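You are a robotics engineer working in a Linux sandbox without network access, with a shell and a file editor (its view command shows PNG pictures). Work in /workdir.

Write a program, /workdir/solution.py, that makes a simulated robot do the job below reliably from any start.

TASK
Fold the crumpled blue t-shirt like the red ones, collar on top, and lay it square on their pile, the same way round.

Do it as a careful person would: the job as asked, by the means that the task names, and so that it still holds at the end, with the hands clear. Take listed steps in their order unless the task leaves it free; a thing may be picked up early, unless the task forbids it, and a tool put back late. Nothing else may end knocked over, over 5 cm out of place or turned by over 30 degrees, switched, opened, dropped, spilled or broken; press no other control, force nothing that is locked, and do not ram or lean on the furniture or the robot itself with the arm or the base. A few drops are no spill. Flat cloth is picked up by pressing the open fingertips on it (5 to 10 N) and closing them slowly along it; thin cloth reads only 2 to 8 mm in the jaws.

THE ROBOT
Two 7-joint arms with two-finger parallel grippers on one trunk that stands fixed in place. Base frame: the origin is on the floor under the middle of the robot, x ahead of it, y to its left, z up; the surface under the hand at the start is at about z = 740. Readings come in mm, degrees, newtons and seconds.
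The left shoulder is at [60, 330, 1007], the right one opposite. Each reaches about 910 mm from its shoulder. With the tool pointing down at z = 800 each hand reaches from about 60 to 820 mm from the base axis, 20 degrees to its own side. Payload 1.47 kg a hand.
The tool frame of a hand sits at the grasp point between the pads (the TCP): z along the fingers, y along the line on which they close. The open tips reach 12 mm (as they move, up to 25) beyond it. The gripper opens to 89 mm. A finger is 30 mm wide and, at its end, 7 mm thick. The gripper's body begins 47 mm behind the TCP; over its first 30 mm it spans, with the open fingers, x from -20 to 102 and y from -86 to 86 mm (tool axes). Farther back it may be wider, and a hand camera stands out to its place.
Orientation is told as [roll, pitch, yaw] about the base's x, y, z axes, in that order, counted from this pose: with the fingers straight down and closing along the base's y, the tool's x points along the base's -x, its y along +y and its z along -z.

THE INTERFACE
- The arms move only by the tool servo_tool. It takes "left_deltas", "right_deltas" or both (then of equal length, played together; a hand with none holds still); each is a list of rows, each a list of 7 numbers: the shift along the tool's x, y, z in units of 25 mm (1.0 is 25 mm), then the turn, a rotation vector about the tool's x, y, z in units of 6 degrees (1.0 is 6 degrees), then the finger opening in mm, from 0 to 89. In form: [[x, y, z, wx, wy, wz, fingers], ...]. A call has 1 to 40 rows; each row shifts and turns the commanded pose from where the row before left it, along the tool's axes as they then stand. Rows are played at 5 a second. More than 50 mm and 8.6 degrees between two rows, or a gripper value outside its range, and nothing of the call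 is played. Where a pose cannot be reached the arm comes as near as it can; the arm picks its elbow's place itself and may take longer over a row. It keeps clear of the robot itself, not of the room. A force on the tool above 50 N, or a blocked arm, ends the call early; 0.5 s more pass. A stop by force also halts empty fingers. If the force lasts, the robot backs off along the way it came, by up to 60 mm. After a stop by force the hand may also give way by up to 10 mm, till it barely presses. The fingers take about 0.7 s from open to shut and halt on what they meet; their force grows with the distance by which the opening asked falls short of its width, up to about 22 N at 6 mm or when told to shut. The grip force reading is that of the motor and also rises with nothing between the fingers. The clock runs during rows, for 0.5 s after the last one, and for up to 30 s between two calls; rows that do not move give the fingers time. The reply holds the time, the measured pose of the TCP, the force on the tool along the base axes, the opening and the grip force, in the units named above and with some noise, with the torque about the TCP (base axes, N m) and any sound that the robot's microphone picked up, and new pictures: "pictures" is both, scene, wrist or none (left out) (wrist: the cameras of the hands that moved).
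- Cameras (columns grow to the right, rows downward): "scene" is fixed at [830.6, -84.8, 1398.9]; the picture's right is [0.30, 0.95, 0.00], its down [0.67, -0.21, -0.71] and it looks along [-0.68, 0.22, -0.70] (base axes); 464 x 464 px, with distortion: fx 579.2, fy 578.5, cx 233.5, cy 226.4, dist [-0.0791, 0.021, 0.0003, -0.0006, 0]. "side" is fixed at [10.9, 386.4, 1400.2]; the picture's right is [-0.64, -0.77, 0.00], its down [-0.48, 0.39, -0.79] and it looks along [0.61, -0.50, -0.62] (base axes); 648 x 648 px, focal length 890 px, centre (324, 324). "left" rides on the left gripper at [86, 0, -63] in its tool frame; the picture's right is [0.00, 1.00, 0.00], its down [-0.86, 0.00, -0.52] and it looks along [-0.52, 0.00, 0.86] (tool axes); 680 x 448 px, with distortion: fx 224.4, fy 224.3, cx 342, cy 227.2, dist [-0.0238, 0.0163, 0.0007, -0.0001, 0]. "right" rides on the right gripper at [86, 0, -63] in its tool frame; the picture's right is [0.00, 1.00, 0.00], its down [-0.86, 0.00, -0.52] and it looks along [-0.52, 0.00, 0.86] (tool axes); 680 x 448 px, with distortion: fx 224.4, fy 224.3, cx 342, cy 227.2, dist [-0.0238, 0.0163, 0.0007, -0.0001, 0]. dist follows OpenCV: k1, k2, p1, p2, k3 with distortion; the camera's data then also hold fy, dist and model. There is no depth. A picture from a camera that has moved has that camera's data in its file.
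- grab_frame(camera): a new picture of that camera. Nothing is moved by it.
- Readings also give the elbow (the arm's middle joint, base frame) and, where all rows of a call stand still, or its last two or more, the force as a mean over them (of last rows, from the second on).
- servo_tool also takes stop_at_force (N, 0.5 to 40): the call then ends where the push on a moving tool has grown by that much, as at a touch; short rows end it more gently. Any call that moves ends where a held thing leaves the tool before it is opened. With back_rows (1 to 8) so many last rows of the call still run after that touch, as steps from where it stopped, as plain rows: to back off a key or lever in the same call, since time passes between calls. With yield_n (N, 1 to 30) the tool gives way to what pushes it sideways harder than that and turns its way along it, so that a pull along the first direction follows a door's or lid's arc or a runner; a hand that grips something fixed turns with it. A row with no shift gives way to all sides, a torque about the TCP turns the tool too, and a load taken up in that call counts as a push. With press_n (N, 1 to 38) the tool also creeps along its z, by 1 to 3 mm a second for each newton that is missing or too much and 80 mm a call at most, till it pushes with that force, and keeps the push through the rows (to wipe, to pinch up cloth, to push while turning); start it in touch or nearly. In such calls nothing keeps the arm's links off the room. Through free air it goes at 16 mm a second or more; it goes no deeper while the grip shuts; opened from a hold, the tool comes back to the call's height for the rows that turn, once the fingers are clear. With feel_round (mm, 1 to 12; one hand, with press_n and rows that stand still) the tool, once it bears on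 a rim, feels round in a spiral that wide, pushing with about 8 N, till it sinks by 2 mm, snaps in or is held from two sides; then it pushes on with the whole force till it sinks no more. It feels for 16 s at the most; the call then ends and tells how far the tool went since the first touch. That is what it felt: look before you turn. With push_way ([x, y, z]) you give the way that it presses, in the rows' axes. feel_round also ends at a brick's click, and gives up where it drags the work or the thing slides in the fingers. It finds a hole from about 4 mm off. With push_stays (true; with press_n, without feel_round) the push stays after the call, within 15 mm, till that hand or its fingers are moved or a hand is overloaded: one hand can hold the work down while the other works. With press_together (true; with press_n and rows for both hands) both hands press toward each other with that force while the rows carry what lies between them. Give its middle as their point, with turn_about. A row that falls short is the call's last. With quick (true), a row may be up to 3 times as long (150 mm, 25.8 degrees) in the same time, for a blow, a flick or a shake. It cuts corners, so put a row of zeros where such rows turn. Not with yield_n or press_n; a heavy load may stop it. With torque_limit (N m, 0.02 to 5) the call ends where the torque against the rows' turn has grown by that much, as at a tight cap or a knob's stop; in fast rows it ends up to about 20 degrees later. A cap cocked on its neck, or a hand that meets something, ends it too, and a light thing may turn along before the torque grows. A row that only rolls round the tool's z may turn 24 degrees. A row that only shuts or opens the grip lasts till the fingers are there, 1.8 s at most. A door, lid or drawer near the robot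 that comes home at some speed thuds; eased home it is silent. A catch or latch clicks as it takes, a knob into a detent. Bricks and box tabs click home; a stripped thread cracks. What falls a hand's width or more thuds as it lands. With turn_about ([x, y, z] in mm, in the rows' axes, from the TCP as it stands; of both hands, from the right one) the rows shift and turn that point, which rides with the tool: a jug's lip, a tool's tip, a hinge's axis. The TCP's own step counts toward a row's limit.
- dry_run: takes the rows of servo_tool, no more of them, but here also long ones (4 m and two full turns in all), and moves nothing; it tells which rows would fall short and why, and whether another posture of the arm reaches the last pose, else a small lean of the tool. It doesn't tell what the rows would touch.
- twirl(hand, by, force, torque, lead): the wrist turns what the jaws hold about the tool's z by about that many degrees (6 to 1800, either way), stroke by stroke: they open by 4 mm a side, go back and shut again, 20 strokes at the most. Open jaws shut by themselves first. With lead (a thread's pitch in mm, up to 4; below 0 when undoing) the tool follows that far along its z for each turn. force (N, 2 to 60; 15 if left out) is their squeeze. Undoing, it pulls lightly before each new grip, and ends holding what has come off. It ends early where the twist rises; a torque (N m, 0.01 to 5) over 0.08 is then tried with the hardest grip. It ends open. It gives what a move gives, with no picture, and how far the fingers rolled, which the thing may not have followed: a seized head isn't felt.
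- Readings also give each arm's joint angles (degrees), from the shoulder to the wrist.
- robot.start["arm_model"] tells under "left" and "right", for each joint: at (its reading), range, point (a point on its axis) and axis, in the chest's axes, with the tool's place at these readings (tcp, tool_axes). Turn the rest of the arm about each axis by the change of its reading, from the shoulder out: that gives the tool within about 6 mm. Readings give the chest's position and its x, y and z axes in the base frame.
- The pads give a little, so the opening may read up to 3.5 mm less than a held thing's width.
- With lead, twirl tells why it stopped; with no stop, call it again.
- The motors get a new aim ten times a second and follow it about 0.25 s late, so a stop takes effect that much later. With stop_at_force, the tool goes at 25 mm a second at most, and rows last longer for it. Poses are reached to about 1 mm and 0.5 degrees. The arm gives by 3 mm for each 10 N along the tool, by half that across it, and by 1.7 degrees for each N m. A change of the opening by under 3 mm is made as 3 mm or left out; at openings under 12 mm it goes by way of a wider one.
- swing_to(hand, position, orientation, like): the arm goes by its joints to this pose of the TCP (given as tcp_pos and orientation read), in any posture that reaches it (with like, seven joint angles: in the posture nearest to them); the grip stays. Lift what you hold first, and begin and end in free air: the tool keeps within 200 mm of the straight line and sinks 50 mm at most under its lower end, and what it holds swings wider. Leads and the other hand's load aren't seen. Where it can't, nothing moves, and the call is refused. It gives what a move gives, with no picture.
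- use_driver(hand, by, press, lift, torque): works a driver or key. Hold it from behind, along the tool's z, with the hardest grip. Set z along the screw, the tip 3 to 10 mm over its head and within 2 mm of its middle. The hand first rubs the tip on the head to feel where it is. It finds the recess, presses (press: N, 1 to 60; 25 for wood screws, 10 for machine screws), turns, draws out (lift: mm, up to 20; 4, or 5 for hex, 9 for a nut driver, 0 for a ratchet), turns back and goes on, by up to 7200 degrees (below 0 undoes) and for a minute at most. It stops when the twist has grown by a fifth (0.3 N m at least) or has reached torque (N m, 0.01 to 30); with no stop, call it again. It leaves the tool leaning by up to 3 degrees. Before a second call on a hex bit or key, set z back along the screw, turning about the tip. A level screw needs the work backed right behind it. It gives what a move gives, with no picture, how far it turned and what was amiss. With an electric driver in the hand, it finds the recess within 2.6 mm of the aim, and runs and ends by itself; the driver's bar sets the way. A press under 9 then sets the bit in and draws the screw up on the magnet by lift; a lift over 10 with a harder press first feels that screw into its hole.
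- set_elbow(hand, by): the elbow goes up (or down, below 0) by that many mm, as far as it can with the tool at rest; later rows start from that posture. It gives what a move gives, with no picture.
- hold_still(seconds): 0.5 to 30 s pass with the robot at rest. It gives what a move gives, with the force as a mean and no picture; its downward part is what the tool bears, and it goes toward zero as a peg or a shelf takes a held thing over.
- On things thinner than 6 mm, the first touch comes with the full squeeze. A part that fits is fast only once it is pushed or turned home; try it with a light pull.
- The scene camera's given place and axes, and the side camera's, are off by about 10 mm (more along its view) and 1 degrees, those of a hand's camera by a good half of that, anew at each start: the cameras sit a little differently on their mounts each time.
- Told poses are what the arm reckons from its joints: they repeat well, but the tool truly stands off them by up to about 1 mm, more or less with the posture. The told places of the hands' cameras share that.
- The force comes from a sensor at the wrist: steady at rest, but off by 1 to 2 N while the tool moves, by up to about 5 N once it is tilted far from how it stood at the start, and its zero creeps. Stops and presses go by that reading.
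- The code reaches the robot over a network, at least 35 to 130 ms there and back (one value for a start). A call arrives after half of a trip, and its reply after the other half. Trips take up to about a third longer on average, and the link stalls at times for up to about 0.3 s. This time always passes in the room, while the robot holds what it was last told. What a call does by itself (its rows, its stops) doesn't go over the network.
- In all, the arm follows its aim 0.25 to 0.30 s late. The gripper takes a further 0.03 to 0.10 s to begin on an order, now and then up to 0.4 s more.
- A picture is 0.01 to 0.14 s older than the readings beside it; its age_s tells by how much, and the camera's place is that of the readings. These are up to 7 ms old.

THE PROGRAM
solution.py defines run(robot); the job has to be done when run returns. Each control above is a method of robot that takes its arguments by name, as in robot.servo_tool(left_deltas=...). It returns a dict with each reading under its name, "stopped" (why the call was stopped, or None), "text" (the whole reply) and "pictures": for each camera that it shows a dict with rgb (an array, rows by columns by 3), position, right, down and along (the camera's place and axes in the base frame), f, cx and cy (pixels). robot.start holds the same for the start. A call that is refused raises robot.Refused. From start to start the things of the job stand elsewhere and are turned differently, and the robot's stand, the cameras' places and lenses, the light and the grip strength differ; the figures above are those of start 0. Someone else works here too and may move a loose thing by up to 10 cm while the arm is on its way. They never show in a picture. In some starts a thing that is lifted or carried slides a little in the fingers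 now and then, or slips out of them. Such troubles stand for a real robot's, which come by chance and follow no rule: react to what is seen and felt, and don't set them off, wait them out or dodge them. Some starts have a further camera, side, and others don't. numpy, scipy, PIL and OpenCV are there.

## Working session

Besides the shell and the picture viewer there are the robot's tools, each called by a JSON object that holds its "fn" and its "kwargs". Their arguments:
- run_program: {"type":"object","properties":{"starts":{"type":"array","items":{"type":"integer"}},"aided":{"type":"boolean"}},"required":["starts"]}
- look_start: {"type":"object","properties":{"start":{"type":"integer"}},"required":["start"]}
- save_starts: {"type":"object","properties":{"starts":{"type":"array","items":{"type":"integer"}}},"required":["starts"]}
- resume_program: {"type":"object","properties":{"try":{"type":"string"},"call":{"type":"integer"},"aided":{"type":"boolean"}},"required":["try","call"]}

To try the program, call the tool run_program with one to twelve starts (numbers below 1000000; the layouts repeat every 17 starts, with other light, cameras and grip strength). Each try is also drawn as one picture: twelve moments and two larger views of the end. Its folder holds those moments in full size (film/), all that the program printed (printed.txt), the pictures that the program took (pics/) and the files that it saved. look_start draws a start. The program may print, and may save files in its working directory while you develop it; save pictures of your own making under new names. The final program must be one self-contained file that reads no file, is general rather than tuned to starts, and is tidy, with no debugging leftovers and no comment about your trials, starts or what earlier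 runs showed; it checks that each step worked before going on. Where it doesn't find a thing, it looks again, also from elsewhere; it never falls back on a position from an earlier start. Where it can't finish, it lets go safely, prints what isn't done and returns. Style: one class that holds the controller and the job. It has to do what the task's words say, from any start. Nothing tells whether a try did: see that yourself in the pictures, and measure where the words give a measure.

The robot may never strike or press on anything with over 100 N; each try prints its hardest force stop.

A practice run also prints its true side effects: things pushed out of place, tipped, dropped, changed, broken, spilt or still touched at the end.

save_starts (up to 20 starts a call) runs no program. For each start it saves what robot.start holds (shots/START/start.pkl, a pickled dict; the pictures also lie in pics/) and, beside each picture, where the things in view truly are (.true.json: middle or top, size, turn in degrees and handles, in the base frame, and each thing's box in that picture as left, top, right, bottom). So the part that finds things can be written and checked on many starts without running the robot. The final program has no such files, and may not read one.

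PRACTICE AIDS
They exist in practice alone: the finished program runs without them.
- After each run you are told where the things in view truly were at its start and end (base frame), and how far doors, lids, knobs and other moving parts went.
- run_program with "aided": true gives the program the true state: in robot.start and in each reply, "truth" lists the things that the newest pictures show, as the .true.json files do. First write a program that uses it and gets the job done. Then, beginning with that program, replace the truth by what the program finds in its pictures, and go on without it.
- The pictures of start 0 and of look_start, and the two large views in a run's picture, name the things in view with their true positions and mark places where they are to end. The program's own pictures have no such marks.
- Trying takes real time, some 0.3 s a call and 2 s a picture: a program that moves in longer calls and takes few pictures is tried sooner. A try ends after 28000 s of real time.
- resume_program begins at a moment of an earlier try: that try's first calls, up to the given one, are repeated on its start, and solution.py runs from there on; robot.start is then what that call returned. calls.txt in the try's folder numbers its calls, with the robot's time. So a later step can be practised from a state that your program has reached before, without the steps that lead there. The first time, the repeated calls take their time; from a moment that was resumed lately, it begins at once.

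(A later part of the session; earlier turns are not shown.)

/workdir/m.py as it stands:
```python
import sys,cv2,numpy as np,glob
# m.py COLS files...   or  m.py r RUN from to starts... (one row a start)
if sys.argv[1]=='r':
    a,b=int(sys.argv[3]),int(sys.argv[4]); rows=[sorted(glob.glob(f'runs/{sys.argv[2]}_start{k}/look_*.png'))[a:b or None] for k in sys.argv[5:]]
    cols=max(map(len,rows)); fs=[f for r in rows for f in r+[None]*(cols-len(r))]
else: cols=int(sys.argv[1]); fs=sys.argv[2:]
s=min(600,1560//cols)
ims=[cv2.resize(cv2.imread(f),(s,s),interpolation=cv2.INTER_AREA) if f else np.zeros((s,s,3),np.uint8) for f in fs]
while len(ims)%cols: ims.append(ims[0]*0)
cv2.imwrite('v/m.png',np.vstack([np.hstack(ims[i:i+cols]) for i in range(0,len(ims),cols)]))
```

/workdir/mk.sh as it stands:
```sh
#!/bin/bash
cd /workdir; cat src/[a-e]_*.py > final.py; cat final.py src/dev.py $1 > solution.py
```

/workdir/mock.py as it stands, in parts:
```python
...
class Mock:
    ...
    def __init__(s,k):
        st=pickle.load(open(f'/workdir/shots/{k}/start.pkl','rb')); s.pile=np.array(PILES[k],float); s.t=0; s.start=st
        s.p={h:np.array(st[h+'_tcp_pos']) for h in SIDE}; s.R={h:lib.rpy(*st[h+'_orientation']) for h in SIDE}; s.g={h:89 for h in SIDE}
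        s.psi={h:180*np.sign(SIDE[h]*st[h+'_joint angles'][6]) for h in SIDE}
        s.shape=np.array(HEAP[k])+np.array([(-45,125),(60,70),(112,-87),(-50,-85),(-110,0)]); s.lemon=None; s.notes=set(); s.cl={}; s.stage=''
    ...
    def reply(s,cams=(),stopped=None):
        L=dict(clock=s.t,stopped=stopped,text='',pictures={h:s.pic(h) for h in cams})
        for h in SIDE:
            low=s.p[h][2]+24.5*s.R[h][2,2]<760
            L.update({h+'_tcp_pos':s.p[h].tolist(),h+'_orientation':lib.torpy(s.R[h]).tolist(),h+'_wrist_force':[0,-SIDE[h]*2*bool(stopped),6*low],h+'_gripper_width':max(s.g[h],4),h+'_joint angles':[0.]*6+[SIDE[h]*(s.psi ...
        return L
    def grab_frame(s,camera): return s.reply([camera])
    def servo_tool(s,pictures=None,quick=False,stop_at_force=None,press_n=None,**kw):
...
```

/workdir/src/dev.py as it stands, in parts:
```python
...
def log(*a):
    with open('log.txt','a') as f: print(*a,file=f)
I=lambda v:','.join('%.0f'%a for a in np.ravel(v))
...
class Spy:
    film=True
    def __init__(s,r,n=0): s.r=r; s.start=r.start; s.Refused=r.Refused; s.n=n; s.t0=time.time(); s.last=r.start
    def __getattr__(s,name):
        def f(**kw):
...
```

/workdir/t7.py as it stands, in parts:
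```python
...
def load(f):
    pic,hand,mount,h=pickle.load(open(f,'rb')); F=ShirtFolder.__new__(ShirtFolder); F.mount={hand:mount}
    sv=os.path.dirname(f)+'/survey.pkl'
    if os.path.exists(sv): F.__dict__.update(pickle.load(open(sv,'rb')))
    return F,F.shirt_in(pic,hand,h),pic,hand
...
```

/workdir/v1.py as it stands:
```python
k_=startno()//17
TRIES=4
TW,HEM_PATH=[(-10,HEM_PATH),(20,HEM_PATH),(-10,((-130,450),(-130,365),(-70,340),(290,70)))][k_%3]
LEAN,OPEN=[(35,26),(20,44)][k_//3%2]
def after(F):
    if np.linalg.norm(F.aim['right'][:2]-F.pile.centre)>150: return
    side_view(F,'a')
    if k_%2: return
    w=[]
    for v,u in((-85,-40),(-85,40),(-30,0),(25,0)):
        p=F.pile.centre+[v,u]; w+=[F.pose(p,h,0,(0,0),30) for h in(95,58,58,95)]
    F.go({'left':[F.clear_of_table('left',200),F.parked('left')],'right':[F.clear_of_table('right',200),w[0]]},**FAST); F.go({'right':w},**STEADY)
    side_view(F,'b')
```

{"fn": "run_program", "kwargs": {"starts": [204,222,240,259,277,295,313,338,354,373,384,249], "aided": true}}

```text
start 204: the program crashed; ended at 3 s after 2 calls; force stops 0; side effects: none; picture: runs/015_start204/film.png
truly, at the start (base frame, mm): blue t-shirt middle [519.0, 114.0, 766.0], its own corners (two of the hem, then the upper outer ends) [[538.0, 110.0, 741.0], [496.0, 162.0, 741.0], [469.0, 195.0, 745.0], [595.0, 51.0, 741.0]], the middle of its top edge [503.0, 228.0, 741.0], 24% lying open; folded red t-shirt middle [425.0, -295.0, 771.0], turned -89.0 degrees; folded red t-shirt middle [435.0, -291.0, 750.0], turned -91.0 degrees
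truly, at the end (base frame, mm): blue t-shirt middle [519.0, 114.0, 766.0], its own corners (two of the hem, then the upper outer ends) [[538.0, 110.0, 741.0], [496.0, 162.0, 741.0], [469.0, 195.0, 745.0], [595.0, 51.0, 741.0]], the middle of its top edge [503.0, 228.0, 741.0], 24% lying open; folded red t-shirt middle [425.0, -295.0, 771.0], turned -89.0 degrees; folded red t-shirt middle [435.0, -291.0, 750.0], turned -91.0 degrees
Traceback (most recent call last):
  File "solution.py", line 966, in run
    F=ShirtFolder(Spy(robot)); F.run(); after(F)
                               ~~~~~^^
  File "solution.py", line 867, in run
    shirt = self.spread(self.survey())
                        ~~~~~~~~~~~^^
  File "solution.py", line 949, in survey
    r=_survey(F); d={k:v for k,v in vars(F).items() if k not in('robot','now','aim')}; log('survey',show({k[:1]:v for k,v in d.items()}))
  File "solution.py", line 504, in survey
    hand, picture = self.find_pile([start + shift for shift in ((-60, -380), (-60, -700), (-60, 380), (-60, 0))])
                    ~~~~~~~~~~~~~~^^^^^^^^^^^^^^^^^^^^^^^^^^^^^^^^^^^^^^^^^^^^^^^^^^^^^^^^^^^^^^^^^^^^^^^^^^^^^^^
  File "solution.py", line 518, in find_pile
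    hand, picture = self.picture_of(point)
                    ~~~~~~~~~~~~~~~^^^^^^^
  File "solution.py", line 396, in picture_of
    return hand, self.robot.grab_frame(camera=hand)['pictures'][hand]
                 ~~~~~~~~~~~~~~~~~~~~~^^^^^^^^^^^^^
  File "solution.py", line 902, in f
    if name in('grab_frame','swing_to'): log('  J',name,s.n,I(L['left_joint angles']),'|',I(L['right_joint angles']))
                                                              ~^^^^^^^^^^^^^^^^^^^^^
KeyError: 'left_joint angles'

start 222: the program crashed; ended at 7 s after 3 calls; force stops 0; side effects: none; picture: runs/015_start222/film.png
truly, at the start (base frame, mm): blue t-shirt middle [622.0, 49.0, 766.0], its own corners (two of the hem, then the upper outer ends) [[637.0, 37.0, 741.0], [624.0, 102.0, 741.0], [616.0, 143.0, 745.0], [660.0, -43.0, 741.0]], the middle of its top edge [660.0, 157.0, 741.0], 24% lying open; folded red t-shirt middle [525.0, -344.0, 771.0], turned -89.0 degrees; folded red t-shirt middle [535.0, -340.0, 750.0], turned -91.0 degrees
truly, at the end (base frame, mm): blue t-shirt middle [622.0, 49.0, 766.0], its own corners (two of the hem, then the upper outer ends) [[637.0, 37.0, 741.0], [624.0, 102.0, 741.0], [616.0, 143.0, 745.0], [660.0, -43.0, 741.0]], the middle of its top edge [660.0, 157.0, 741.0], 24% lying open; folded red t-shirt middle [525.0, -344.0, 771.0], turned -89.0 degrees; folded red t-shirt middle [535.0, -340.0, 750.0], turned -91.0 degrees
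Traceback (most recent call last):
  File "solution.py", line 966, in run
    F=ShirtFolder(Spy(robot)); F.run(); after(F)
                               ~~~~~^^
  File "solution.py", line 867, in run
    shirt = self.spread(self.survey())
                        ~~~~~~~~~~~^^
  File "solution.py", line 949, in survey
    r=_survey(F); d={k:v for k,v in vars(F).items() if k not in('robot','now','aim')}; log('survey',show({k[:1]:v for k,v in d.items()}))
  File "solution.py", line 504, in survey
    hand, picture = self.find_pile([start + shift for shift in ((-60, -380), (-60, -700), (-60, 380), (-60, 0))])
                    ~~~~~~~~~~~~~~^^^^^^^^^^^^^^^^^^^^^^^^^^^^^^^^^^^^^^^^^^^^^^^^^^^^^^^^^^^^^^^^^^^^^^^^^^^^^^^
  File "solution.py", line 518, in find_pile
    hand, picture = self.picture_of(point)
                    ~~~~~~~~~~~~~~~^^^^^^^
  File "solution.py", line 396, in picture_of
    return hand, self.robot.grab_frame(camera=hand)['pictures'][hand]
                 ~~~~~~~~~~~~~~~~~~~~~^^^^^^^^^^^^^
  File "solution.py", line 902, in f
    if name in('grab_frame','swing_to'): log('  J',name,s.n,I(L['left_joint angles']),'|',I(L['right_joint angles']))
                                                              ~^^^^^^^^^^^^^^^^^^^^^
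KeyError: 'left_joint angles'

start 240: the program crashed; ended at 3 s after 2 calls; force stops 0; side effects: none; picture: runs/015_start240/film.png
truly, at the start (base frame, mm): blue t-shirt middle [490.0, -12.0, 766.0], its own corners (two of the hem, then the upper outer ends) [[507.0, -20.0, 741.0], [478.0, 41.0, 741.0], [460.0, 78.0, 745.0], [549.0, -91.0, 741.0]], the middle of its top edge [500.0, 103.0, 741.0], 24% lying open; folded red t-shirt middle [375.0, -345.0, 771.0], turned -89.0 degrees; folded red t-shirt middle [385.0, -341.0, 750.0], turned -91.0 degrees
truly, at the end (base frame, mm): blue t-shirt middle [490.0, -12.0, 766.0], its own corners (two of the hem, then the upper outer ends) [[507.0, -20.0, 741.0], [478.0, 41.0, 741.0], [460.0, 78.0, 745.0], [549.0, -91.0, 741.0]], the middle of its top edge [500.0, 103.0, 741.0], 24% lying open; folded red t-shirt middle [375.0, -345.0, 771.0], turned -89.0 degrees; folded red t-shirt middle [385.0, -341.0, 750.0], turned -91.0 degrees
Traceback (most recent call last):
  File "solution.py", line 966, in run
    F=ShirtFolder(Spy(robot)); F.run(); after(F)
                               ~~~~~^^
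  File "solution.py", line 867, in run
    shirt = self.spread(self.survey())
                        ~~~~~~~~~~~^^
  File "solution.py", line 949, in survey
    r=_survey(F); d={k:v for k,v in vars(F).items() if k not in('robot','now','aim')}; log('survey',show({k[:1]:v for k,v in d.items()}))
  File "solution.py", line 504, in survey
    hand, picture = self.find_pile([start + shift for shift in ((-60, -380), (-60, -700), (-60, 380), (-60, 0))])
                    ~~~~~~~~~~~~~~^^^^^^^^^^^^^^^^^^^^^^^^^^^^^^^^^^^^^^^^^^^^^^^^^^^^^^^^^^^^^^^^^^^^^^^^^^^^^^^
  File "solution.py", line 518, in find_pile
    hand, picture = self.picture_of(point)
                    ~~~~~~~~~~~~~~~^^^^^^^
  File "solution.py", line 396, in picture_of
    return hand, self.robot.grab_frame(camera=hand)['pictures'][hand]
                 ~~~~~~~~~~~~~~~~~~~~~^^^^^^^^^^^^^
  File "solution.py", line 902, in f
    if name in('grab_frame','swing_to'): log('  J',name,s.n,I(L['left_joint angles']),'|',I(L['right_joint angles']))
                                                              ~^^^^^^^^^^^^^^^^^^^^^
KeyError: 'left_joint angles'

start 259: the program crashed; ended at 3 s after 2 calls; force stops 0; side effects: none; picture: runs/015_start259/film.png
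truly, at the start (base frame, mm): blue t-shirt middle [516.0, 24.0, 766.0], its own corners (two of the hem, then the upper outer ends) [[535.0, 20.0, 741.0], [494.0, 73.0, 741.0], [467.0, 105.0, 745.0], [591.0, -40.0, 741.0]], the middle of its top edge [501.0, 138.0, 741.0], 24% lying open; folded red t-shirt middle [425.0, -395.0, 771.0], turned -89.0 degrees; folded red t-shirt middle [435.0, -390.0, 750.0], turned -91.0 degrees
truly, at the end (base frame, mm): blue t-shirt middle [516.0, 24.0, 766.0], its own corners (two of the hem, then the upper outer ends) [[535.0, 20.0, 741.0], [494.0, 73.0, 741.0], [467.0, 105.0, 745.0], [591.0, -40.0, 741.0]], the middle of its top edge [501.0, 138.0, 741.0], 24% lying open; folded red t-shirt middle [425.0, -395.0, 771.0], turned -89.0 degrees; folded red t-shirt middle [435.0, -390.0, 750.0], turned -91.0 degrees
Traceback (most recent call last):
  File "solution.py", line 966, in run
    F=ShirtFolder(Spy(robot)); F.run(); after(F)
                               ~~~~~^^
  File "solution.py", line 867, in run
    shirt = self.spread(self.survey())
                        ~~~~~~~~~~~^^
  File "solution.py", line 949, in survey
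    r=_survey(F); d={k:v for k,v in vars(F).items() if k not in('robot','now','aim')}; log('survey',show({k[:1]:v for k,v in d.items()}))
  File "solution.py", line 504, in survey
    hand, picture = self.find_pile([start + shift for shift in ((-60, -380), (-60, -700), (-60, 380), (-60, 0))])
                    ~~~~~~~~~~~~~~^^^^^^^^^^^^^^^^^^^^^^^^^^^^^^^^^^^^^^^^^^^^^^^^^^^^^^^^^^^^^^^^^^^^^^^^^^^^^^^
  File "solution.py", line 518, in find_pile
    hand, picture = self.picture_of(point)
                    ~~~~~~~~~~~~~~~^^^^^^^
  File "solution.py", line 396, in picture_of
    return hand, self.robot.grab_frame(camera=hand)['pictures'][hand]
                 ~~~~~~~~~~~~~~~~~~~~~^^^^^^^^^^^^^
  File "solution.py", line 902, in f
    if name in('grab_frame','swing_to'): log('  J',name,s.n,I(L['left_joint angles']),'|',I(L['right_joint angles']))
                                                              ~^^^^^^^^^^^^^^^^^^^^^
KeyError: 'left_joint angles'

start 277: the program crashed; ended at 3 s after 2 calls; force stops 0; side effects: none; picture: runs/015_start277/film.png
truly, at the start (base frame, mm): blue t-shirt middle [405.0, 158.0, 766.0], its own corners (two of the hem, then the upper outer ends) [[419.0, 145.0, 741.0], [411.0, 211.0, 741.0], [405.0, 252.0, 745.0], [436.0, 64.0, 741.0]], the middle of its top edge [450.0, 263.0, 741.0], 24% lying open; folded red t-shirt middle [425.0, -245.0, 771.0], turned -89.0 degrees; folded red t-shirt middle [435.0, -240.0, 750.0], turned -91.0 degrees
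truly, at the end (base frame, mm): blue t-shirt middle [405.0, 158.0, 766.0], its own corners (two of the hem, then the upper outer ends) [[419.0, 145.0, 741.0], [411.0, 211.0, 741.0], [405.0, 252.0, 745.0], [436.0, 64.0, 741.0]], the middle of its top edge [450.0, 263.0, 741.0], 24% lying open; folded red t-shirt middle [425.0, -245.0, 771.0], turned -89.0 degrees
Traceback (most recent call last):
  File "solution.py", line 966, in run
    F=ShirtFolder(Spy(robot)); F.run(); after(F)
                               ~~~~~^^
  File "solution.py", line 867, in run
    shirt = self.spread(self.survey())
                        ~~~~~~~~~~~^^
  File "solution.py", line 949, in survey
    r=_survey(F); d={k:v for k,v in vars(F).items() if k not in('robot','now','aim')}; log('survey',show({k[:1]:v for k,v in d.items()}))
  File "solution.py", line 504, in survey
    hand, picture = self.find_pile([start + shift for shift in ((-60, -380), (-60, -700), (-60, 380), (-60, 0))])
                    ~~~~~~~~~~~~~~^^^^^^^^^^^^^^^^^^^^^^^^^^^^^^^^^^^^^^^^^^^^^^^^^^^^^^^^^^^^^^^^^^^^^^^^^^^^^^^
  File "solution.py", line 518, in find_pile
    hand, picture = self.picture_of(point)
                    ~~~~~~~~~~~~~~~^^^^^^^
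  File "solution.py", line 396, in picture_of
    return hand, self.robot.grab_frame(camera=hand)['pictures'][hand]
                 ~~~~~~~~~~~~~~~~~~~~~^^^^^^^^^^^^^
  File "solution.py", line 902, in f
    if name in('grab_frame','swing_to'): log('  J',name,s.n,I(L['left_joint angles']),'|',I(L['right_joint angles']))
                                                              ~^^^^^^^^^^^^^^^^^^^^^
KeyError: 'left_joint angles'

start 295: the program crashed; ended at 3 s after 2 calls; force stops 0; side effects: none; picture: runs/015_start295/film.png
truly, at the start (base frame, mm): blue t-shirt middle [509.0, 73.0, 766.0], its own corners (two of the hem, then the upper outer ends) [[528.0, 75.0, 741.0], [473.0, 113.0, 741.0], [439.0, 137.0, 745.0], [600.0, 34.0, 741.0]], the middle of its top edge [461.0, 178.0, 741.0], 24% lying open; folded red t-shirt middle [425.0, -345.0, 771.0], turned -89.0 degrees; folded red t-shirt middle [435.0, -340.0, 750.0], turned -91.0 degrees
truly, at the end (base frame, mm): blue t-shirt middle [509.0, 73.0, 766.0], its own corners (two of the hem, then the upper outer ends) [[528.0, 75.0, 741.0], [473.0, 113.0, 741.0], [439.0, 137.0, 745.0], [600.0, 34.0, 741.0]], the middle of its top edge [461.0, 178.0, 741.0], 24% lying open; folded red t-shirt middle [425.0, -345.0, 771.0], turned -89.0 degrees; folded red t-shirt middle [435.0, -340.0, 750.0], turned -91.0 degrees
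Traceback (most recent call last):
  File "solution.py", line 966, in run
    F=ShirtFolder(Spy(robot)); F.run(); after(F)
                               ~~~~~^^
  File "solution.py", line 867, in run
    shirt = self.spread(self.survey())
                        ~~~~~~~~~~~^^
  File "solution.py", line 949, in survey
    r=_survey(F); d={k:v for k,v in vars(F).items() if k not in('robot','now','aim')}; log('survey',show({k[:1]:v for k,v in d.items()}))
  File "solution.py", line 504, in survey
    hand, picture = self.find_pile([start + shift for shift in ((-60, -380), (-60, -700), (-60, 380), (-60, 0))])
                    ~~~~~~~~~~~~~~^^^^^^^^^^^^^^^^^^^^^^^^^^^^^^^^^^^^^^^^^^^^^^^^^^^^^^^^^^^^^^^^^^^^^^^^^^^^^^^
  File "solution.py", line 518, in find_pile
    hand, picture = self.picture_of(point)
                    ~~~~~~~~~~~~~~~^^^^^^^
  File "solution.py", line 396, in picture_of
    return hand, self.robot.grab_frame(camera=hand)['pictures'][hand]
                 ~~~~~~~~~~~~~~~~~~~~~^^^^^^^^^^^^^
  File "solution.py", line 902, in f
    if name in('grab_frame','swing_to'): log('  J',name,s.n,I(L['left_joint angles']),'|',I(L['right_joint angles']))
                                                              ~^^^^^^^^^^^^^^^^^^^^^
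KeyError: 'left_joint angles'

start 313: the program crashed; ended at 3 s after 2 calls; force stops 0; side effects: none; picture: runs/015_start313/film.png
truly, at the start (base frame, mm): blue t-shirt middle [545.0, 34.0, 766.0], its own corners (two of the hem, then the upper outer ends) [[562.0, 25.0, 741.0], [538.0, 87.0, 741.0], [523.0, 126.0, 745.0], [597.0, -50.0, 741.0]], the middle of its top edge [565.0, 147.0, 741.0], 24% lying open; folded red t-shirt middle [475.0, -394.0, 771.0], turned -89.0 degrees; folded red t-shirt middle [485.0, -390.0, 750.0], turned -91.0 degrees
truly, at the end (base frame, mm): blue t-shirt middle [545.0, 34.0, 766.0], its own corners (two of the hem, then the upper outer ends) [[562.0, 25.0, 741.0], [538.0, 87.0, 741.0], [523.0, 126.0, 745.0], [597.0, -50.0, 741.0]], the middle of its top edge [565.0, 147.0, 741.0], 24% lying open; folded red t-shirt middle [475.0, -394.0, 771.0], turned -89.0 degrees; folded red t-shirt middle [485.0, -390.0, 750.0], turned -91.0 degrees
Traceback (most recent call last):
  File "solution.py", line 966, in run
    F=ShirtFolder(Spy(robot)); F.run(); after(F)
                               ~~~~~^^
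  File "solution.py", line 867, in run
    shirt = self.spread(self.survey())
                        ~~~~~~~~~~~^^
  File "solution.py", line 949, in survey
    r=_survey(F); d={k:v for k,v in vars(F).items() if k not in('robot','now','aim')}; log('survey',show({k[:1]:v for k,v in d.items()}))
  File "solution.py", line 504, in survey
    hand, picture = self.find_pile([start + shift for shift in ((-60, -380), (-60, -700), (-60, 380), (-60, 0))])
                    ~~~~~~~~~~~~~~^^^^^^^^^^^^^^^^^^^^^^^^^^^^^^^^^^^^^^^^^^^^^^^^^^^^^^^^^^^^^^^^^^^^^^^^^^^^^^^
  File "solution.py", line 518, in find_pile
    hand, picture = self.picture_of(point)
                    ~~~~~~~~~~~~~~~^^^^^^^
  File "solution.py", line 396, in picture_of
    return hand, self.robot.grab_frame(camera=hand)['pictures'][hand]
                 ~~~~~~~~~~~~~~~~~~~~~^^^^^^^^^^^^^
  File "solution.py", line 902, in f
    if name in('grab_frame','swing_to'): log('  J',name,s.n,I(L['left_joint angles']),'|',I(L['right_joint angles']))
                                                              ~^^^^^^^^^^^^^^^^^^^^^
KeyError: 'left_joint angles'

start 338: the program crashed; ended at 3 s after 2 calls; force stops 0; side effects: none; picture: runs/015_start338/film.png
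truly, at the start (base frame, mm): blue t-shirt middle [468.0, 123.0, 766.0], its own corners (two of the hem, then the upper outer ends) [[487.0, 120.0, 741.0], [442.0, 169.0, 741.0], [413.0, 200.0, 745.0], [548.0, 64.0, 741.0]], the middle of its top edge [444.0, 235.0, 741.0], 24% lying open; folded red t-shirt middle [375.0, -295.0, 771.0], turned -89.0 degrees; folded red t-shirt middle [385.0, -291.0, 750.0], turned -91.0 degrees
truly, at the end (base frame, mm): blue t-shirt middle [468.0, 123.0, 766.0], its own corners (two of the hem, then the upper outer ends) [[487.0, 120.0, 741.0], [442.0, 169.0, 741.0], [413.0, 200.0, 745.0], [548.0, 64.0, 741.0]], the middle of its top edge [444.0, 235.0, 741.0], 24% lying open; folded red t-shirt middle [375.0, -295.0, 771.0], turned -89.0 degrees; folded red t-shirt middle [385.0, -291.0, 750.0], turned -91.0 degrees; wicker wash basket middle [710.0, 680.0, 785.0], turned -82.0 degrees
Traceback (most recent call last):
  File "solution.py", line 966, in run
    F=ShirtFolder(Spy(robot)); F.run(); after(F)
                               ~~~~~^^
  File "solution.py", line 867, in run
    shirt = self.spread(self.survey())
                        ~~~~~~~~~~~^^
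  File "solution.py", line 949, in survey
    r=_survey(F); d={k:v for k,v in vars(F).items() if k not in('robot','now','aim')}; log('survey',show({k[:1]:v for k,v in d.items()}))
  File "solution.py", line 504, in survey
    hand, picture = self.find_pile([start + shift for shift in ((-60, -380), (-60, -700), (-60, 380), (-60, 0))])
                    ~~~~~~~~~~~~~~^^^^^^^^^^^^^^^^^^^^^^^^^^^^^^^^^^^^^^^^^^^^^^^^^^^^^^^^^^^^^^^^^^^^^^^^^^^^^^^
  File "solution.py", line 518, in find_pile
    hand, picture = self.picture_of(point)
                    ~~~~~~~~~~~~~~~^^^^^^^
  File "solution.py", line 396, in picture_of
    return hand, self.robot.grab_frame(camera=hand)['pictures'][hand]
                 ~~~~~~~~~~~~~~~~~~~~~^^^^^^^^^^^^^
  File "solution.py", line 902, in f
    if name in('grab_frame','swing_to'): log('  J',name,s.n,I(L['left_joint angles']),'|',I(L['right_joint angles']))
                                                              ~^^^^^^^^^^^^^^^^^^^^^
KeyError: 'left_joint angles'

start 354: the program crashed; ended at 3 s after 2 calls; force stops 0; side effects: none; picture: runs/015_start354/film.png
truly, at the start (base frame, mm): blue t-shirt middle [604.0, -123.0, 766.0], its own corners (two of the hem, then the upper outer ends) [[623.0, -127.0, 741.0], [581.0, -74.0, 741.0], [555.0, -42.0, 745.0], [680.0, -186.0, 741.0]], the middle of its top edge [588.0, -9.0, 741.0], 24% lying open; folded red t-shirt middle [525.0, -444.0, 771.0], turned -89.0 degrees; folded red t-shirt middle [535.0, -440.0, 750.0], turned -91.0 degrees
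truly, at the end (base frame, mm): blue t-shirt middle [604.0, -123.0, 766.0], its own corners (two of the hem, then the upper outer ends) [[623.0, -127.0, 741.0], [581.0, -74.0, 741.0], [555.0, -42.0, 745.0], [680.0, -186.0, 741.0]], the middle of its top edge [588.0, -9.0, 741.0], 24% lying open; folded red t-shirt middle [525.0, -444.0, 771.0], turned -89.0 degrees; folded red t-shirt middle [535.0, -440.0, 750.0], turned -91.0 degrees
Traceback (most recent call last):
  File "solution.py", line 966, in run
    F=ShirtFolder(Spy(robot)); F.run(); after(F)
                               ~~~~~^^
  File "solution.py", line 867, in run
    shirt = self.spread(self.survey())
                        ~~~~~~~~~~~^^
  File "solution.py", line 949, in survey
    r=_survey(F); d={k:v for k,v in vars(F).items() if k not in('robot','now','aim')}; log('survey',show({k[:1]:v for k,v in d.items()}))
  File "solution.py", line 504, in survey
    hand, picture = self.find_pile([start + shift for shift in ((-60, -380), (-60, -700), (-60, 380), (-60, 0))])
                    ~~~~~~~~~~~~~~^^^^^^^^^^^^^^^^^^^^^^^^^^^^^^^^^^^^^^^^^^^^^^^^^^^^^^^^^^^^^^^^^^^^^^^^^^^^^^^
  File "solution.py", line 518, in find_pile
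    hand, picture = self.picture_of(point)
                    ~~~~~~~~~~~~~~~^^^^^^^
  File "solution.py", line 396, in picture_of
    return hand, self.robot.grab_frame(camera=hand)['pictures'][hand]
                 ~~~~~~~~~~~~~~~~~~~~~^^^^^^^^^^^^^
  File "solution.py", line 902, in f
    if name in('grab_frame','swing_to'): log('  J',name,s.n,I(L['left_joint angles']),'|',I(L['right_joint angles']))
                                                              ~^^^^^^^^^^^^^^^^^^^^^
KeyError: 'left_joint angles'

start 373: the program crashed; ended at 3 s after 2 calls; force stops 0; side effects: none; picture: runs/015_start373/film.png
truly, at the start (base frame, mm): blue t-shirt middle [457.0, -44.0, 766.0], its own corners (two of the hem, then the upper outer ends) [[474.0, -53.0, 741.0], [450.0, 9.0, 741.0], [434.0, 48.0, 745.0], [510.0, -128.0, 741.0]], the middle of its top edge [476.0, 69.0, 741.0], 24% lying open; folded red t-shirt middle [375.0, -395.0, 771.0], turned -89.0 degrees; folded red t-shirt middle [385.0, -390.0, 750.0], turned -91.0 degrees
truly, at the end (base frame, mm): blue t-shirt middle [457.0, -44.0, 766.0], its own corners (two of the hem, then the upper outer ends) [[474.0, -53.0, 741.0], [450.0, 9.0, 741.0], [434.0, 48.0, 745.0], [510.0, -128.0, 741.0]], the middle of its top edge [476.0, 69.0, 741.0], 24% lying open; folded red t-shirt middle [375.0, -395.0, 771.0], turned -89.0 degrees; folded red t-shirt middle [385.0, -390.0, 750.0], turned -91.0 degrees
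Traceback (most recent call last):
  File "solution.py", line 966, in run
    F=ShirtFolder(Spy(robot)); F.run(); after(F)
                               ~~~~~^^
  File "solution.py", line 867, in run
    shirt = self.spread(self.survey())
                        ~~~~~~~~~~~^^
  File "solution.py", line 949, in survey
    r=_survey(F); d={k:v for k,v in vars(F).items() if k not in('robot','now','aim')}; log('survey',show({k[:1]:v for k,v in d.items()}))
  File "solution.py", line 504, in survey
    hand, picture = self.find_pile([start + shift for shift in ((-60, -380), (-60, -700), (-60, 380), (-60, 0))])
                    ~~~~~~~~~~~~~~^^^^^^^^^^^^^^^^^^^^^^^^^^^^^^^^^^^^^^^^^^^^^^^^^^^^^^^^^^^^^^^^^^^^^^^^^^^^^^^
  File "solution.py", line 518, in find_pile
    hand, picture = self.picture_of(point)
                    ~~~~~~~~~~~~~~~^^^^^^^
  File "solution.py", line 396, in picture_of
    return hand, self.robot.grab_frame(camera=hand)['pictures'][hand]
                 ~~~~~~~~~~~~~~~~~~~~~^^^^^^^^^^^^^
  File "solution.py", line 902, in f
    if name in('grab_frame','swing_to'): log('  J',name,s.n,I(L['left_joint angles']),'|',I(L['right_joint angles']))
                                                              ~^^^^^^^^^^^^^^^^^^^^^
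KeyError: 'left_joint angles'

start 384: the program crashed; ended at 3 s after 2 calls; force stops 0; side effects: none; picture: runs/015_start384/film.png
truly, at the start (base frame, mm): blue t-shirt middle [544.0, 131.0, 766.0], its own corners (two of the hem, then the upper outer ends) [[563.0, 127.0, 741.0], [521.0, 180.0, 741.0], [495.0, 212.0, 745.0], [620.0, 67.0, 741.0]], the middle of its top edge [528.0, 245.0, 741.0], 24% lying open; folded red t-shirt middle [425.0, -295.0, 771.0], turned -89.0 degrees; folded red t-shirt middle [435.0, -290.0, 750.0], turned -91.0 degrees
truly, at the end (base frame, mm): blue t-shirt middle [544.0, 131.0, 766.0], its own corners (two of the hem, then the upper outer ends) [[563.0, 127.0, 741.0], [521.0, 180.0, 741.0], [495.0, 212.0, 745.0], [620.0, 67.0, 741.0]], the middle of its top edge [528.0, 245.0, 741.0], 24% lying open; folded red t-shirt middle [425.0, -295.0, 771.0], turned -89.0 degrees; folded red t-shirt middle [435.0, -290.0, 750.0], turned -91.0 degrees
Traceback (most recent call last):
  File "solution.py", line 966, in run
    F=ShirtFolder(Spy(robot)); F.run(); after(F)
                               ~~~~~^^
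  File "solution.py", line 867, in run
    shirt = self.spread(self.survey())
                        ~~~~~~~~~~~^^
  File "solution.py", line 949, in survey
    r=_survey(F); d={k:v for k,v in vars(F).items() if k not in('robot','now','aim')}; log('survey',show({k[:1]:v for k,v in d.items()}))
  File "solution.py", line 504, in survey
    hand, picture = self.find_pile([start + shift for shift in ((-60, -380), (-60, -700), (-60, 380), (-60, 0))])
                    ~~~~~~~~~~~~~~^^^^^^^^^^^^^^^^^^^^^^^^^^^^^^^^^^^^^^^^^^^^^^^^^^^^^^^^^^^^^^^^^^^^^^^^^^^^^^^
  File "solution.py", line 518, in find_pile
    hand, picture = self.picture_of(point)
                    ~~~~~~~~~~~~~~~^^^^^^^
  File "solution.py", line 396, in picture_of
    return hand, self.robot.grab_frame(camera=hand)['pictures'][hand]
                 ~~~~~~~~~~~~~~~~~~~~~^^^^^^^^^^^^^
  File "solution.py", line 902, in f
    if name in('grab_frame','swing_to'): log('  J',name,s.n,I(L['left_joint angles']),'|',I(L['right_joint angles']))
                                                              ~^^^^^^^^^^^^^^^^^^^^^
KeyError: 'left_joint angles'

start 249: the program crashed; ended at 3 s after 2 calls; force stops 0; side effects: none; picture: runs/015_start249/film.png
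truly, at the start (base frame, mm): blue t-shirt middle [597.0, -15.0, 766.0], its own corners (two of the hem, then the upper outer ends) [[612.0, -26.0, 741.0], [595.0, 38.0, 741.0], [583.0, 79.0, 745.0], [641.0, -104.0, 741.0]], the middle of its top edge [627.0, 95.0, 741.0], 24% lying open
truly, at the end (base frame, mm): blue t-shirt middle [597.0, -15.0, 766.0], its own corners (two of the hem, then the upper outer ends) [[612.0, -26.0, 741.0], [595.0, 38.0, 741.0], [583.0, 79.0, 745.0], [641.0, -104.0, 741.0]], the middle of its top edge [627.0, 95.0, 741.0], 24% lying open; folded red t-shirt middle [575.0, -395.0, 771.0], turned -89.0 degrees
Traceback (most recent call last):
  File "solution.py", line 966, in run
    F=ShirtFolder(Spy(robot)); F.run(); after(F)
                               ~~~~~^^
  File "solution.py", line 867, in run
    shirt = self.spread(self.survey())
                        ~~~~~~~~~~~^^
  File "solution.py", line 949, in survey
    r=_survey(F); d={k:v for k,v in vars(F).items() if k not in('robot','now','aim')}; log('survey',show({k[:1]:v for k,v in d.items()}))
  File "solution.py", line 504, in survey
    hand, picture = self.find_pile([start + shift for shift in ((-60, -380), (-60, -700), (-60, 380), (-60, 0))])
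                    ~~~~~~~~~~~~~~^^^^^^^^^^^^^^^^^^^^^^^^^^^^^^^^^^^^^^^^^^^^^^^^^^^^^^^^^^^^^^^^^^^^^^^^^^^^^^^
  File "solution.py", line 518, in find_pile
    hand, picture = self.picture_of(point)
                    ~~~~~~~~~~~~~~~^^^^^^^
  File "solution.py", line 396, in picture_of
    return hand, self.robot.grab_frame(camera=hand)['pictures'][hand]
                 ~~~~~~~~~~~~~~~~~~~~~^^^^^^^^^^^^^
  File "solution.py", line 902, in f
    if name in('grab_frame','swing_to'): log('  J',name,s.n,I(L['left_joint angles']),'|',I(L['right_joint angles']))
                                                              ~^^^^^^^^^^^^^^^^^^^^^
KeyError: 'left_joint angles'
```

```bash
cd /workdir && head -3 runs/015_start222/log.txt | cut -c1-200; python3 - <<'E'
import pickle,numpy as np
for k in range(17):
    st=pickle.load(open(f'/workdir/shots/{k}/start.pkl','rb')); print(k,np.round(st['left_joint angles']).astype(int),np.round(st['right_joint angles']).astype(int))
p='src/dev.py'; s=open(p).read()
s=s.replace("            if name in('grab_frame','swing_to'): log('  J',name,s.n,I(L['left_joint angles']),'|',I(L['right_joint angles']))","""            if name!='grab_frame': s.moved=L
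            if name in('grab_frame','swing_to'): log('  J',name,s.n,I(s.moved['left_joint angles']),'|',I(s.moved['right_joint angles']))""")
s=s.replace("s.last=r.start\n","s.last=s.moved=r.start\n")
open(p,'w').write(s)
p='mock.py'; s=open(p).read()
s=s.replace("def grab_frame(s,camera): return s.reply([camera])","def grab_frame(s,camera): return dict(pictures=s.reply([camera])['pictures'])")
open(p,'w').write(s)
E
./mk.sh v1.py; python3 mock.py 0
```

```text
1 t=3.1 re=5 n10 l 400,424,1025 o0,0,-180 F0,-0,0 w88.8| r 508,-327,1187 o-0,14,180 F0,0,0 w88.8| 
  J swing_to 2 22,-29,-30,131,-15,75,-2 | 0,-14,0,100,0,80,1
Traceback (most recent call last):
0 [  81  -44  -47  127  -31   87 -135] [  48  -17  -10  116   -3   80 -142]
1 [  39  -19  -16  124   -5   74 -155] [  86  -21  -52  114  -16   80 -140]
2 [  53  -27  -17  120   -8   86 -142] [  60  -24  -22  120   -9   83 -139]
3 [  35   14    8   99   -2   68 -136] [-62 -42  30 125  20  94 143]
4 [  40  -12  -13  120   -3   72 -152] [  81  -28  -49  122  -21   78 -139]
5 [  77  -56  -47  128  -37   96 -139] [  44  -14   -5  110   -1   84 -141]
6 [  62  -30  -24  122  -12   86 -138] [  83  -18  -50  118  -15   74 -142]
7 [  52  -30  -18  122   -9   87 -142] [  84  -26  -50  117  -20   81 -139]
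8 [  54  -21  -41  123  -14   74 -161] [  45  -15   -7  117   -2   78 -141]
9 [-80 -28  61 121  25  75 150] [  32   11   10   93   -2   77 -138]
10 [  82  -50  -44  125  -32   95 -133] [  26   -2    6  115    0   68 -149]
11 [  37  -22  -15  121   -6   81 -156] [  84  -26  -48  115  -20   84 -140]
12 [  40  -16  -14  119   -4   76 -153] [  74  -16  -62  116  -15   72 -162]
13 [-76 -27  51 114  21  84 150] [  27    3    9  103    0   74 -144]
14 [  50  -16  -11  118   -3   78 -140] [  75  -43  -40  121  -26   94 -139]
15 [  82  -42  -48  126  -30   86 -135] [  30   -5    0  114    0   70 -150]
16 [  40  -16  -14  119   -4   77 -154] [  83  -23  -50  119  -18   78 -140]
0 121 ['fold_in_half:right twist-150', 'fold_in_half:right twist-160', 'fold_sides:right lean>50'] {'lay_by_tips': 59, 'lay_by_hem': 50, 'fold_in_half': 55, 'lay_on_pile': 43}
```

{"fn": "run_program", "kwargs": {"starts": [204,222,240,259,277,295,313,338,354,373,384,249], "aided": true}}

```text
start 204: the program ran to its end; ended at 128 s after 48 calls; force stops 0; side effects: none; picture: runs/016_start204/film.png
truly, at the start (base frame, mm): blue t-shirt middle [519.0, 114.0, 766.0], its own corners (two of the hem, then the upper outer ends) [[538.0, 110.0, 741.0], [496.0, 162.0, 741.0], [469.0, 195.0, 745.0], [595.0, 51.0, 741.0]], the middle of its top edge [503.0, 228.0, 741.0], 24% lying open; folded red t-shirt middle [425.0, -295.0, 771.0], turned -89.0 degrees; folded red t-shirt middle [435.0, -291.0, 750.0], turned -91.0 degrees
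truly, at the end (base frame, mm): blue t-shirt middle [392.0, 91.0, 749.0], its own corners (two of the hem, then the upper outer ends) [[594.0, 253.0, 753.0], [620.0, -31.0, 742.0], [276.0, -59.0, 741.0], [269.0, 207.0, 741.0]], the middle of its top edge [286.0, 82.0, 742.0], 77% lying open; folded red t-shirt middle [425.0, -295.0, 771.0], turned -89.0 degrees; folded red t-shirt middle [435.0, -291.0, 750.0], turned -91.0 degrees
Not done: the shirt could not be spread out

start 222: the program ran to its end; ended at 199 s after 81 calls; force stops 0; side effects: none; picture: runs/016_start222/film.png
truly, at the start (base frame, mm): blue t-shirt middle [622.0, 49.0, 766.0], its own corners (two of the hem, then the upper outer ends) [[637.0, 37.0, 741.0], [624.0, 102.0, 741.0], [616.0, 143.0, 745.0], [660.0, -43.0, 741.0]], the middle of its top edge [660.0, 157.0, 741.0], 24% lying open; folded red t-shirt middle [525.0, -344.0, 771.0], turned -89.0 degrees; folded red t-shirt middle [535.0, -340.0, 750.0], turned -91.0 degrees
truly, at the end (base frame, mm): blue t-shirt middle [382.0, -348.0, 770.0], its own corners (two of the hem, then the upper outer ends) [[493.0, -337.0, 794.0], [474.0, -381.0, 800.0], [419.0, -356.0, 788.0], [335.0, -287.0, 756.0]], the middle of its top edge [463.0, -336.0, 799.0], 26% lying open; folded red t-shirt middle [535.0, -340.0, 750.0], turned -91.0 degrees; folded red t-shirt middle [525.0, -344.0, 771.0], turned -89.0 degrees

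start 240: the program ran to its end; ended at 193 s after 79 calls; force stops 0; side effects: none; picture: runs/016_start240/film.png
truly, at the start (base frame, mm): blue t-shirt middle [490.0, -12.0, 766.0], its own corners (two of the hem, then the upper outer ends) [[507.0, -20.0, 741.0], [478.0, 41.0, 741.0], [460.0, 78.0, 745.0], [549.0, -91.0, 741.0]], the middle of its top edge [500.0, 103.0, 741.0], 24% lying open; folded red t-shirt middle [375.0, -345.0, 771.0], turned -89.0 degrees; folded red t-shirt middle [385.0, -341.0, 750.0], turned -91.0 degrees
truly, at the end (base frame, mm): blue t-shirt middle [335.0, -325.0, 791.0], its own corners (two of the hem, then the upper outer ends) [[395.0, -308.0, 783.0], [273.0, -242.0, 748.0], [336.0, -453.0, 741.0], [314.0, -236.0, 786.0]], the middle of its top edge [482.0, -330.0, 784.0], 35% lying open; folded red t-shirt middle [385.0, -341.0, 750.0], turned -91.0 degrees; folded red t-shirt middle [375.0, -345.0, 771.0], turned -89.0 degrees

start 259: the program ran to its end; ended at 127 s after 47 calls; force stops 0; side effects: none; picture: runs/016_start259/film.png
truly, at the start (base frame, mm): blue t-shirt middle [516.0, 24.0, 766.0], its own corners (two of the hem, then the upper outer ends) [[535.0, 20.0, 741.0], [494.0, 73.0, 741.0], [467.0, 105.0, 745.0], [591.0, -40.0, 741.0]], the middle of its top edge [501.0, 138.0, 741.0], 24% lying open; folded red t-shirt middle [425.0, -395.0, 771.0], turned -89.0 degrees; folded red t-shirt middle [435.0, -390.0, 750.0], turned -91.0 degrees
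truly, at the end (base frame, mm): blue t-shirt middle [388.0, 4.0, 749.0], its own corners (two of the hem, then the upper outer ends) [[587.0, 164.0, 750.0], [610.0, -123.0, 742.0], [272.0, -125.0, 741.0], [262.0, 128.0, 741.0]], the middle of its top edge [278.0, -3.0, 742.0], 75% lying open; folded red t-shirt middle [425.0, -395.0, 771.0], turned -89.0 degrees; folded red t-shirt middle [435.0, -390.0, 750.0], turned -91.0 degrees
Not done: the shirt could not be spread out

start 277: the program ran to its end; ended at 118 s after 45 calls; force stops 0; side effects: none; picture: runs/016_start277/film.png
truly, at the start (base frame, mm): blue t-shirt middle [405.0, 158.0, 766.0], its own corners (two of the hem, then the upper outer ends) [[419.0, 145.0, 741.0], [411.0, 211.0, 741.0], [405.0, 252.0, 745.0], [436.0, 64.0, 741.0]], the middle of its top edge [450.0, 263.0, 741.0], 24% lying open; folded red t-shirt middle [425.0, -245.0, 771.0], turned -89.0 degrees; folded red t-shirt middle [435.0, -240.0, 750.0], turned -91.0 degrees
truly, at the end (base frame, mm): blue t-shirt middle [388.0, 139.0, 750.0], its own corners (two of the hem, then the upper outer ends) [[593.0, 306.0, 753.0], [613.0, 13.0, 742.0], [277.0, -44.0, 749.0], [261.0, 257.0, 752.0]], the middle of its top edge [264.0, 133.0, 742.0], 74% lying open; folded red t-shirt middle [425.0, -245.0, 771.0], turned -89.0 degrees; folded red t-shirt middle [435.0, -240.0, 750.0], turned -91.0 degrees
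Not done: the shirt could not be spread out

start 295: the program ran to its end; ended at 126 s after 44 calls; force stops 0; side effects: none; picture: runs/016_start295/film.png
truly, at the start (base frame, mm): blue t-shirt middle [509.0, 73.0, 766.0], its own corners (two of the hem, then the upper outer ends) [[528.0, 75.0, 741.0], [473.0, 113.0, 741.0], [439.0, 137.0, 745.0], [600.0, 34.0, 741.0]], the middle of its top edge [461.0, 178.0, 741.0], 24% lying open; folded red t-shirt middle [425.0, -345.0, 771.0], turned -89.0 degrees; folded red t-shirt middle [435.0, -340.0, 750.0], turned -91.0 degrees
truly, at the end (base frame, mm): blue t-shirt middle [398.0, 32.0, 748.0], its own corners (two of the hem, then the upper outer ends) [[610.0, 179.0, 742.0], [622.0, -66.0, 742.0], [272.0, -88.0, 742.0], [280.0, 167.0, 741.0]], the middle of its top edge [254.0, 29.0, 742.0], 80% lying open; folded red t-shirt middle [425.0, -345.0, 771.0], turned -89.0 degrees; folded red t-shirt middle [435.0, -340.0, 750.0], turned -91.0 degrees
Not done: the shirt could not be spread out

start 313: the program ran to its end; ended at 205 s after 84 calls; force stops 0; side effects: none; picture: runs/016_start313/film.png
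truly, at the start (base frame, mm): blue t-shirt middle [545.0, 34.0, 766.0], its own corners (two of the hem, then the upper outer ends) [[562.0, 25.0, 741.0], [538.0, 87.0, 741.0], [523.0, 126.0, 745.0], [597.0, -50.0, 741.0]], the middle of its top edge [565.0, 147.0, 741.0], 24% lying open; folded red t-shirt middle [475.0, -394.0, 771.0], turned -89.0 degrees; folded red t-shirt middle [485.0, -390.0, 750.0], turned -91.0 degrees
truly, at the end (base frame, mm): blue t-shirt middle [322.0, -315.0, 763.0], its own corners (two of the hem, then the upper outer ends) [[414.0, -276.0, 798.0], [441.0, -323.0, 803.0], [329.0, -367.0, 758.0], [310.0, -252.0, 758.0]], the middle of its top edge [387.0, -364.0, 794.0], 23% lying open; folded red t-shirt middle [485.0, -390.0, 750.0], turned -91.0 degrees; folded red t-shirt middle [475.0, -394.0, 771.0], turned -89.0 degrees

start 338: the program ran to its end; ended at 119 s after 45 calls; force stops 0; side effects: none; picture: runs/016_start338/film.png
truly, at the start (base frame, mm): blue t-shirt middle [468.0, 123.0, 766.0], its own corners (two of the hem, then the upper outer ends) [[487.0, 120.0, 741.0], [442.0, 169.0, 741.0], [413.0, 200.0, 745.0], [548.0, 64.0, 741.0]], the middle of its top edge [444.0, 235.0, 741.0], 24% lying open; folded red t-shirt middle [375.0, -295.0, 771.0], turned -89.0 degrees; folded red t-shirt middle [385.0, -291.0, 750.0], turned -91.0 degrees
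truly, at the end (base frame, mm): blue t-shirt middle [390.0, 80.0, 749.0], its own corners (two of the hem, then the upper outer ends) [[590.0, 226.0, 756.0], [602.0, -43.0, 744.0], [257.0, -63.0, 748.0], [261.0, 208.0, 748.0]], the middle of its top edge [281.0, 69.0, 745.0], 73% lying open; folded red t-shirt middle [375.0, -295.0, 771.0], turned -89.0 degrees; folded red t-shirt middle [385.0, -291.0, 750.0], turned -91.0 degrees
Not done: the shirt could not be spread out

start 354: the program ran to its end; ended at 198 s after 77 calls; force stops 0; side effects: none; picture: runs/016_start354/film.png
truly, at the start (base frame, mm): blue t-shirt middle [604.0, -123.0, 766.0], its own corners (two of the hem, then the upper outer ends) [[623.0, -127.0, 741.0], [581.0, -74.0, 741.0], [555.0, -42.0, 745.0], [680.0, -186.0, 741.0]], the middle of its top edge [588.0, -9.0, 741.0], 24% lying open; folded red t-shirt middle [525.0, -444.0, 771.0], turned -89.0 degrees; folded red t-shirt middle [535.0, -440.0, 750.0], turned -91.0 degrees
truly, at the end (base frame, mm): blue t-shirt middle [514.0, -446.0, 795.0], its own corners (two of the hem, then the upper outer ends) [[594.0, -398.0, 793.0], [584.0, -471.0, 790.0], [541.0, -474.0, 791.0], [491.0, -398.0, 790.0]], the middle of its top edge [629.0, -437.0, 784.0], 28% lying open; folded red t-shirt middle [535.0, -440.0, 750.0], turned -91.0 degrees; folded red t-shirt middle [525.0, -444.0, 771.0], turned -89.0 degrees

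start 373: the program ran to its end; ended at 174 s after 70 calls; force stops 0; side effects: none; picture: runs/016_start373/film.png
truly, at the start (base frame, mm): blue t-shirt middle [457.0, -44.0, 766.0], its own corners (two of the hem, then the upper outer ends) [[474.0, -53.0, 741.0], [450.0, 9.0, 741.0], [434.0, 48.0, 745.0], [510.0, -128.0, 741.0]], the middle of its top edge [476.0, 69.0, 741.0], 24% lying open; folded red t-shirt middle [375.0, -395.0, 771.0], turned -89.0 degrees; folded red t-shirt middle [385.0, -390.0, 750.0], turned -91.0 degrees
truly, at the end (base frame, mm): blue t-shirt middle [359.0, -394.0, 797.0], its own corners (two of the hem, then the upper outer ends) [[437.0, -376.0, 789.0], [432.0, -436.0, 792.0], [375.0, -435.0, 799.0], [320.0, -324.0, 805.0]], the middle of its top edge [481.0, -386.0, 784.0], 28% lying open; folded red t-shirt middle [385.0, -390.0, 750.0], turned -91.0 degrees; folded red t-shirt middle [375.0, -395.0, 771.0], turned -89.0 degrees

start 384: the program ran to its end; ended at 121 s after 42 calls; force stops 0; side effects: none; picture: runs/016_start384/film.png
truly, at the start (base frame, mm): blue t-shirt middle [544.0, 131.0, 766.0], its own corners (two of the hem, then the upper outer ends) [[563.0, 127.0, 741.0], [521.0, 180.0, 741.0], [495.0, 212.0, 745.0], [620.0, 67.0, 741.0]], the middle of its top edge [528.0, 245.0, 741.0], 24% lying open; folded red t-shirt middle [425.0, -295.0, 771.0], turned -89.0 degrees; folded red t-shirt middle [435.0, -290.0, 750.0], turned -91.0 degrees
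truly, at the end (base frame, mm): blue t-shirt middle [396.0, 84.0, 751.0], its own corners (two of the hem, then the upper outer ends) [[594.0, 206.0, 743.0], [587.0, -64.0, 742.0], [257.0, -67.0, 741.0], [280.0, 211.0, 741.0]], the middle of its top edge [254.0, 91.0, 742.0], 65% lying open; folded red t-shirt middle [425.0, -295.0, 771.0], turned -89.0 degrees; folded red t-shirt middle [435.0, -290.0, 750.0], turned -91.0 degrees
Not done: the shirt could not be spread out

start 249: the program ran to its end; ended at 47 s after 23 calls; force stops 0; side effects: none; picture: runs/016_start249/film.png
truly, at the start (base frame, mm): blue t-shirt middle [597.0, -15.0, 766.0], its own corners (two of the hem, then the upper outer ends) [[612.0, -26.0, 741.0], [595.0, 38.0, 741.0], [583.0, 79.0, 745.0], [641.0, -104.0, 741.0]], the middle of its top edge [627.0, 95.0, 741.0], 24% lying open
truly, at the end (base frame, mm): blue t-shirt middle [594.0, 264.0, 754.0], its own corners (two of the hem, then the upper outer ends) [[761.0, 141.0, 747.0], [570.0, 76.0, 742.0], [471.0, 326.0, 741.0], [730.0, 278.0, 754.0]], the middle of its top edge [552.0, 393.0, 752.0], 51% lying open; folded red t-shirt middle [575.0, -395.0, 771.0], turned -89.0 degrees; folded red t-shirt middle [585.0, -391.0, 750.0], turned -91.0 degrees
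Not done: the shirt could not be spread out
```

```bash
cd /workdir; python3 m.py r 016 1 5 204 259 277 295 338 384 249; grep -E "None|put_down|!!|swing" runs/016_start249/log.txt | cut -c1-200; grep -c swing_to runs/016*/log.txt | tr '\n' ' '
```

```text
15 t=36.5 re=545 n7 l 770,237,922 o4,28,98 F0,-1,0 w54.0| r 558,10,911 o-3,-0,135 F-0,0,0 w54.0|  !!left hand out of reach, approached as far as the arm can: row 6 (row 6: the arm is stretched; short 
>> put_down [] 
>> put_down [] 
>> put_down [] 
runs/016_start204/log.txt:0 runs/016_start222/log.txt:5 runs/016_start240/log.txt:3 runs/016_start249/log.txt:0 runs/016_start259/log.txt:0 runs/016_start277/log.txt:0 runs/016_start295/log.txt:0 runs/016_start313/log.txt:4 runs/016_start338/log.txt:0 runs/016_start354/log.txt:4 runs/016_start373/log.txt:3 runs/016_start384/log.txt:0 
```

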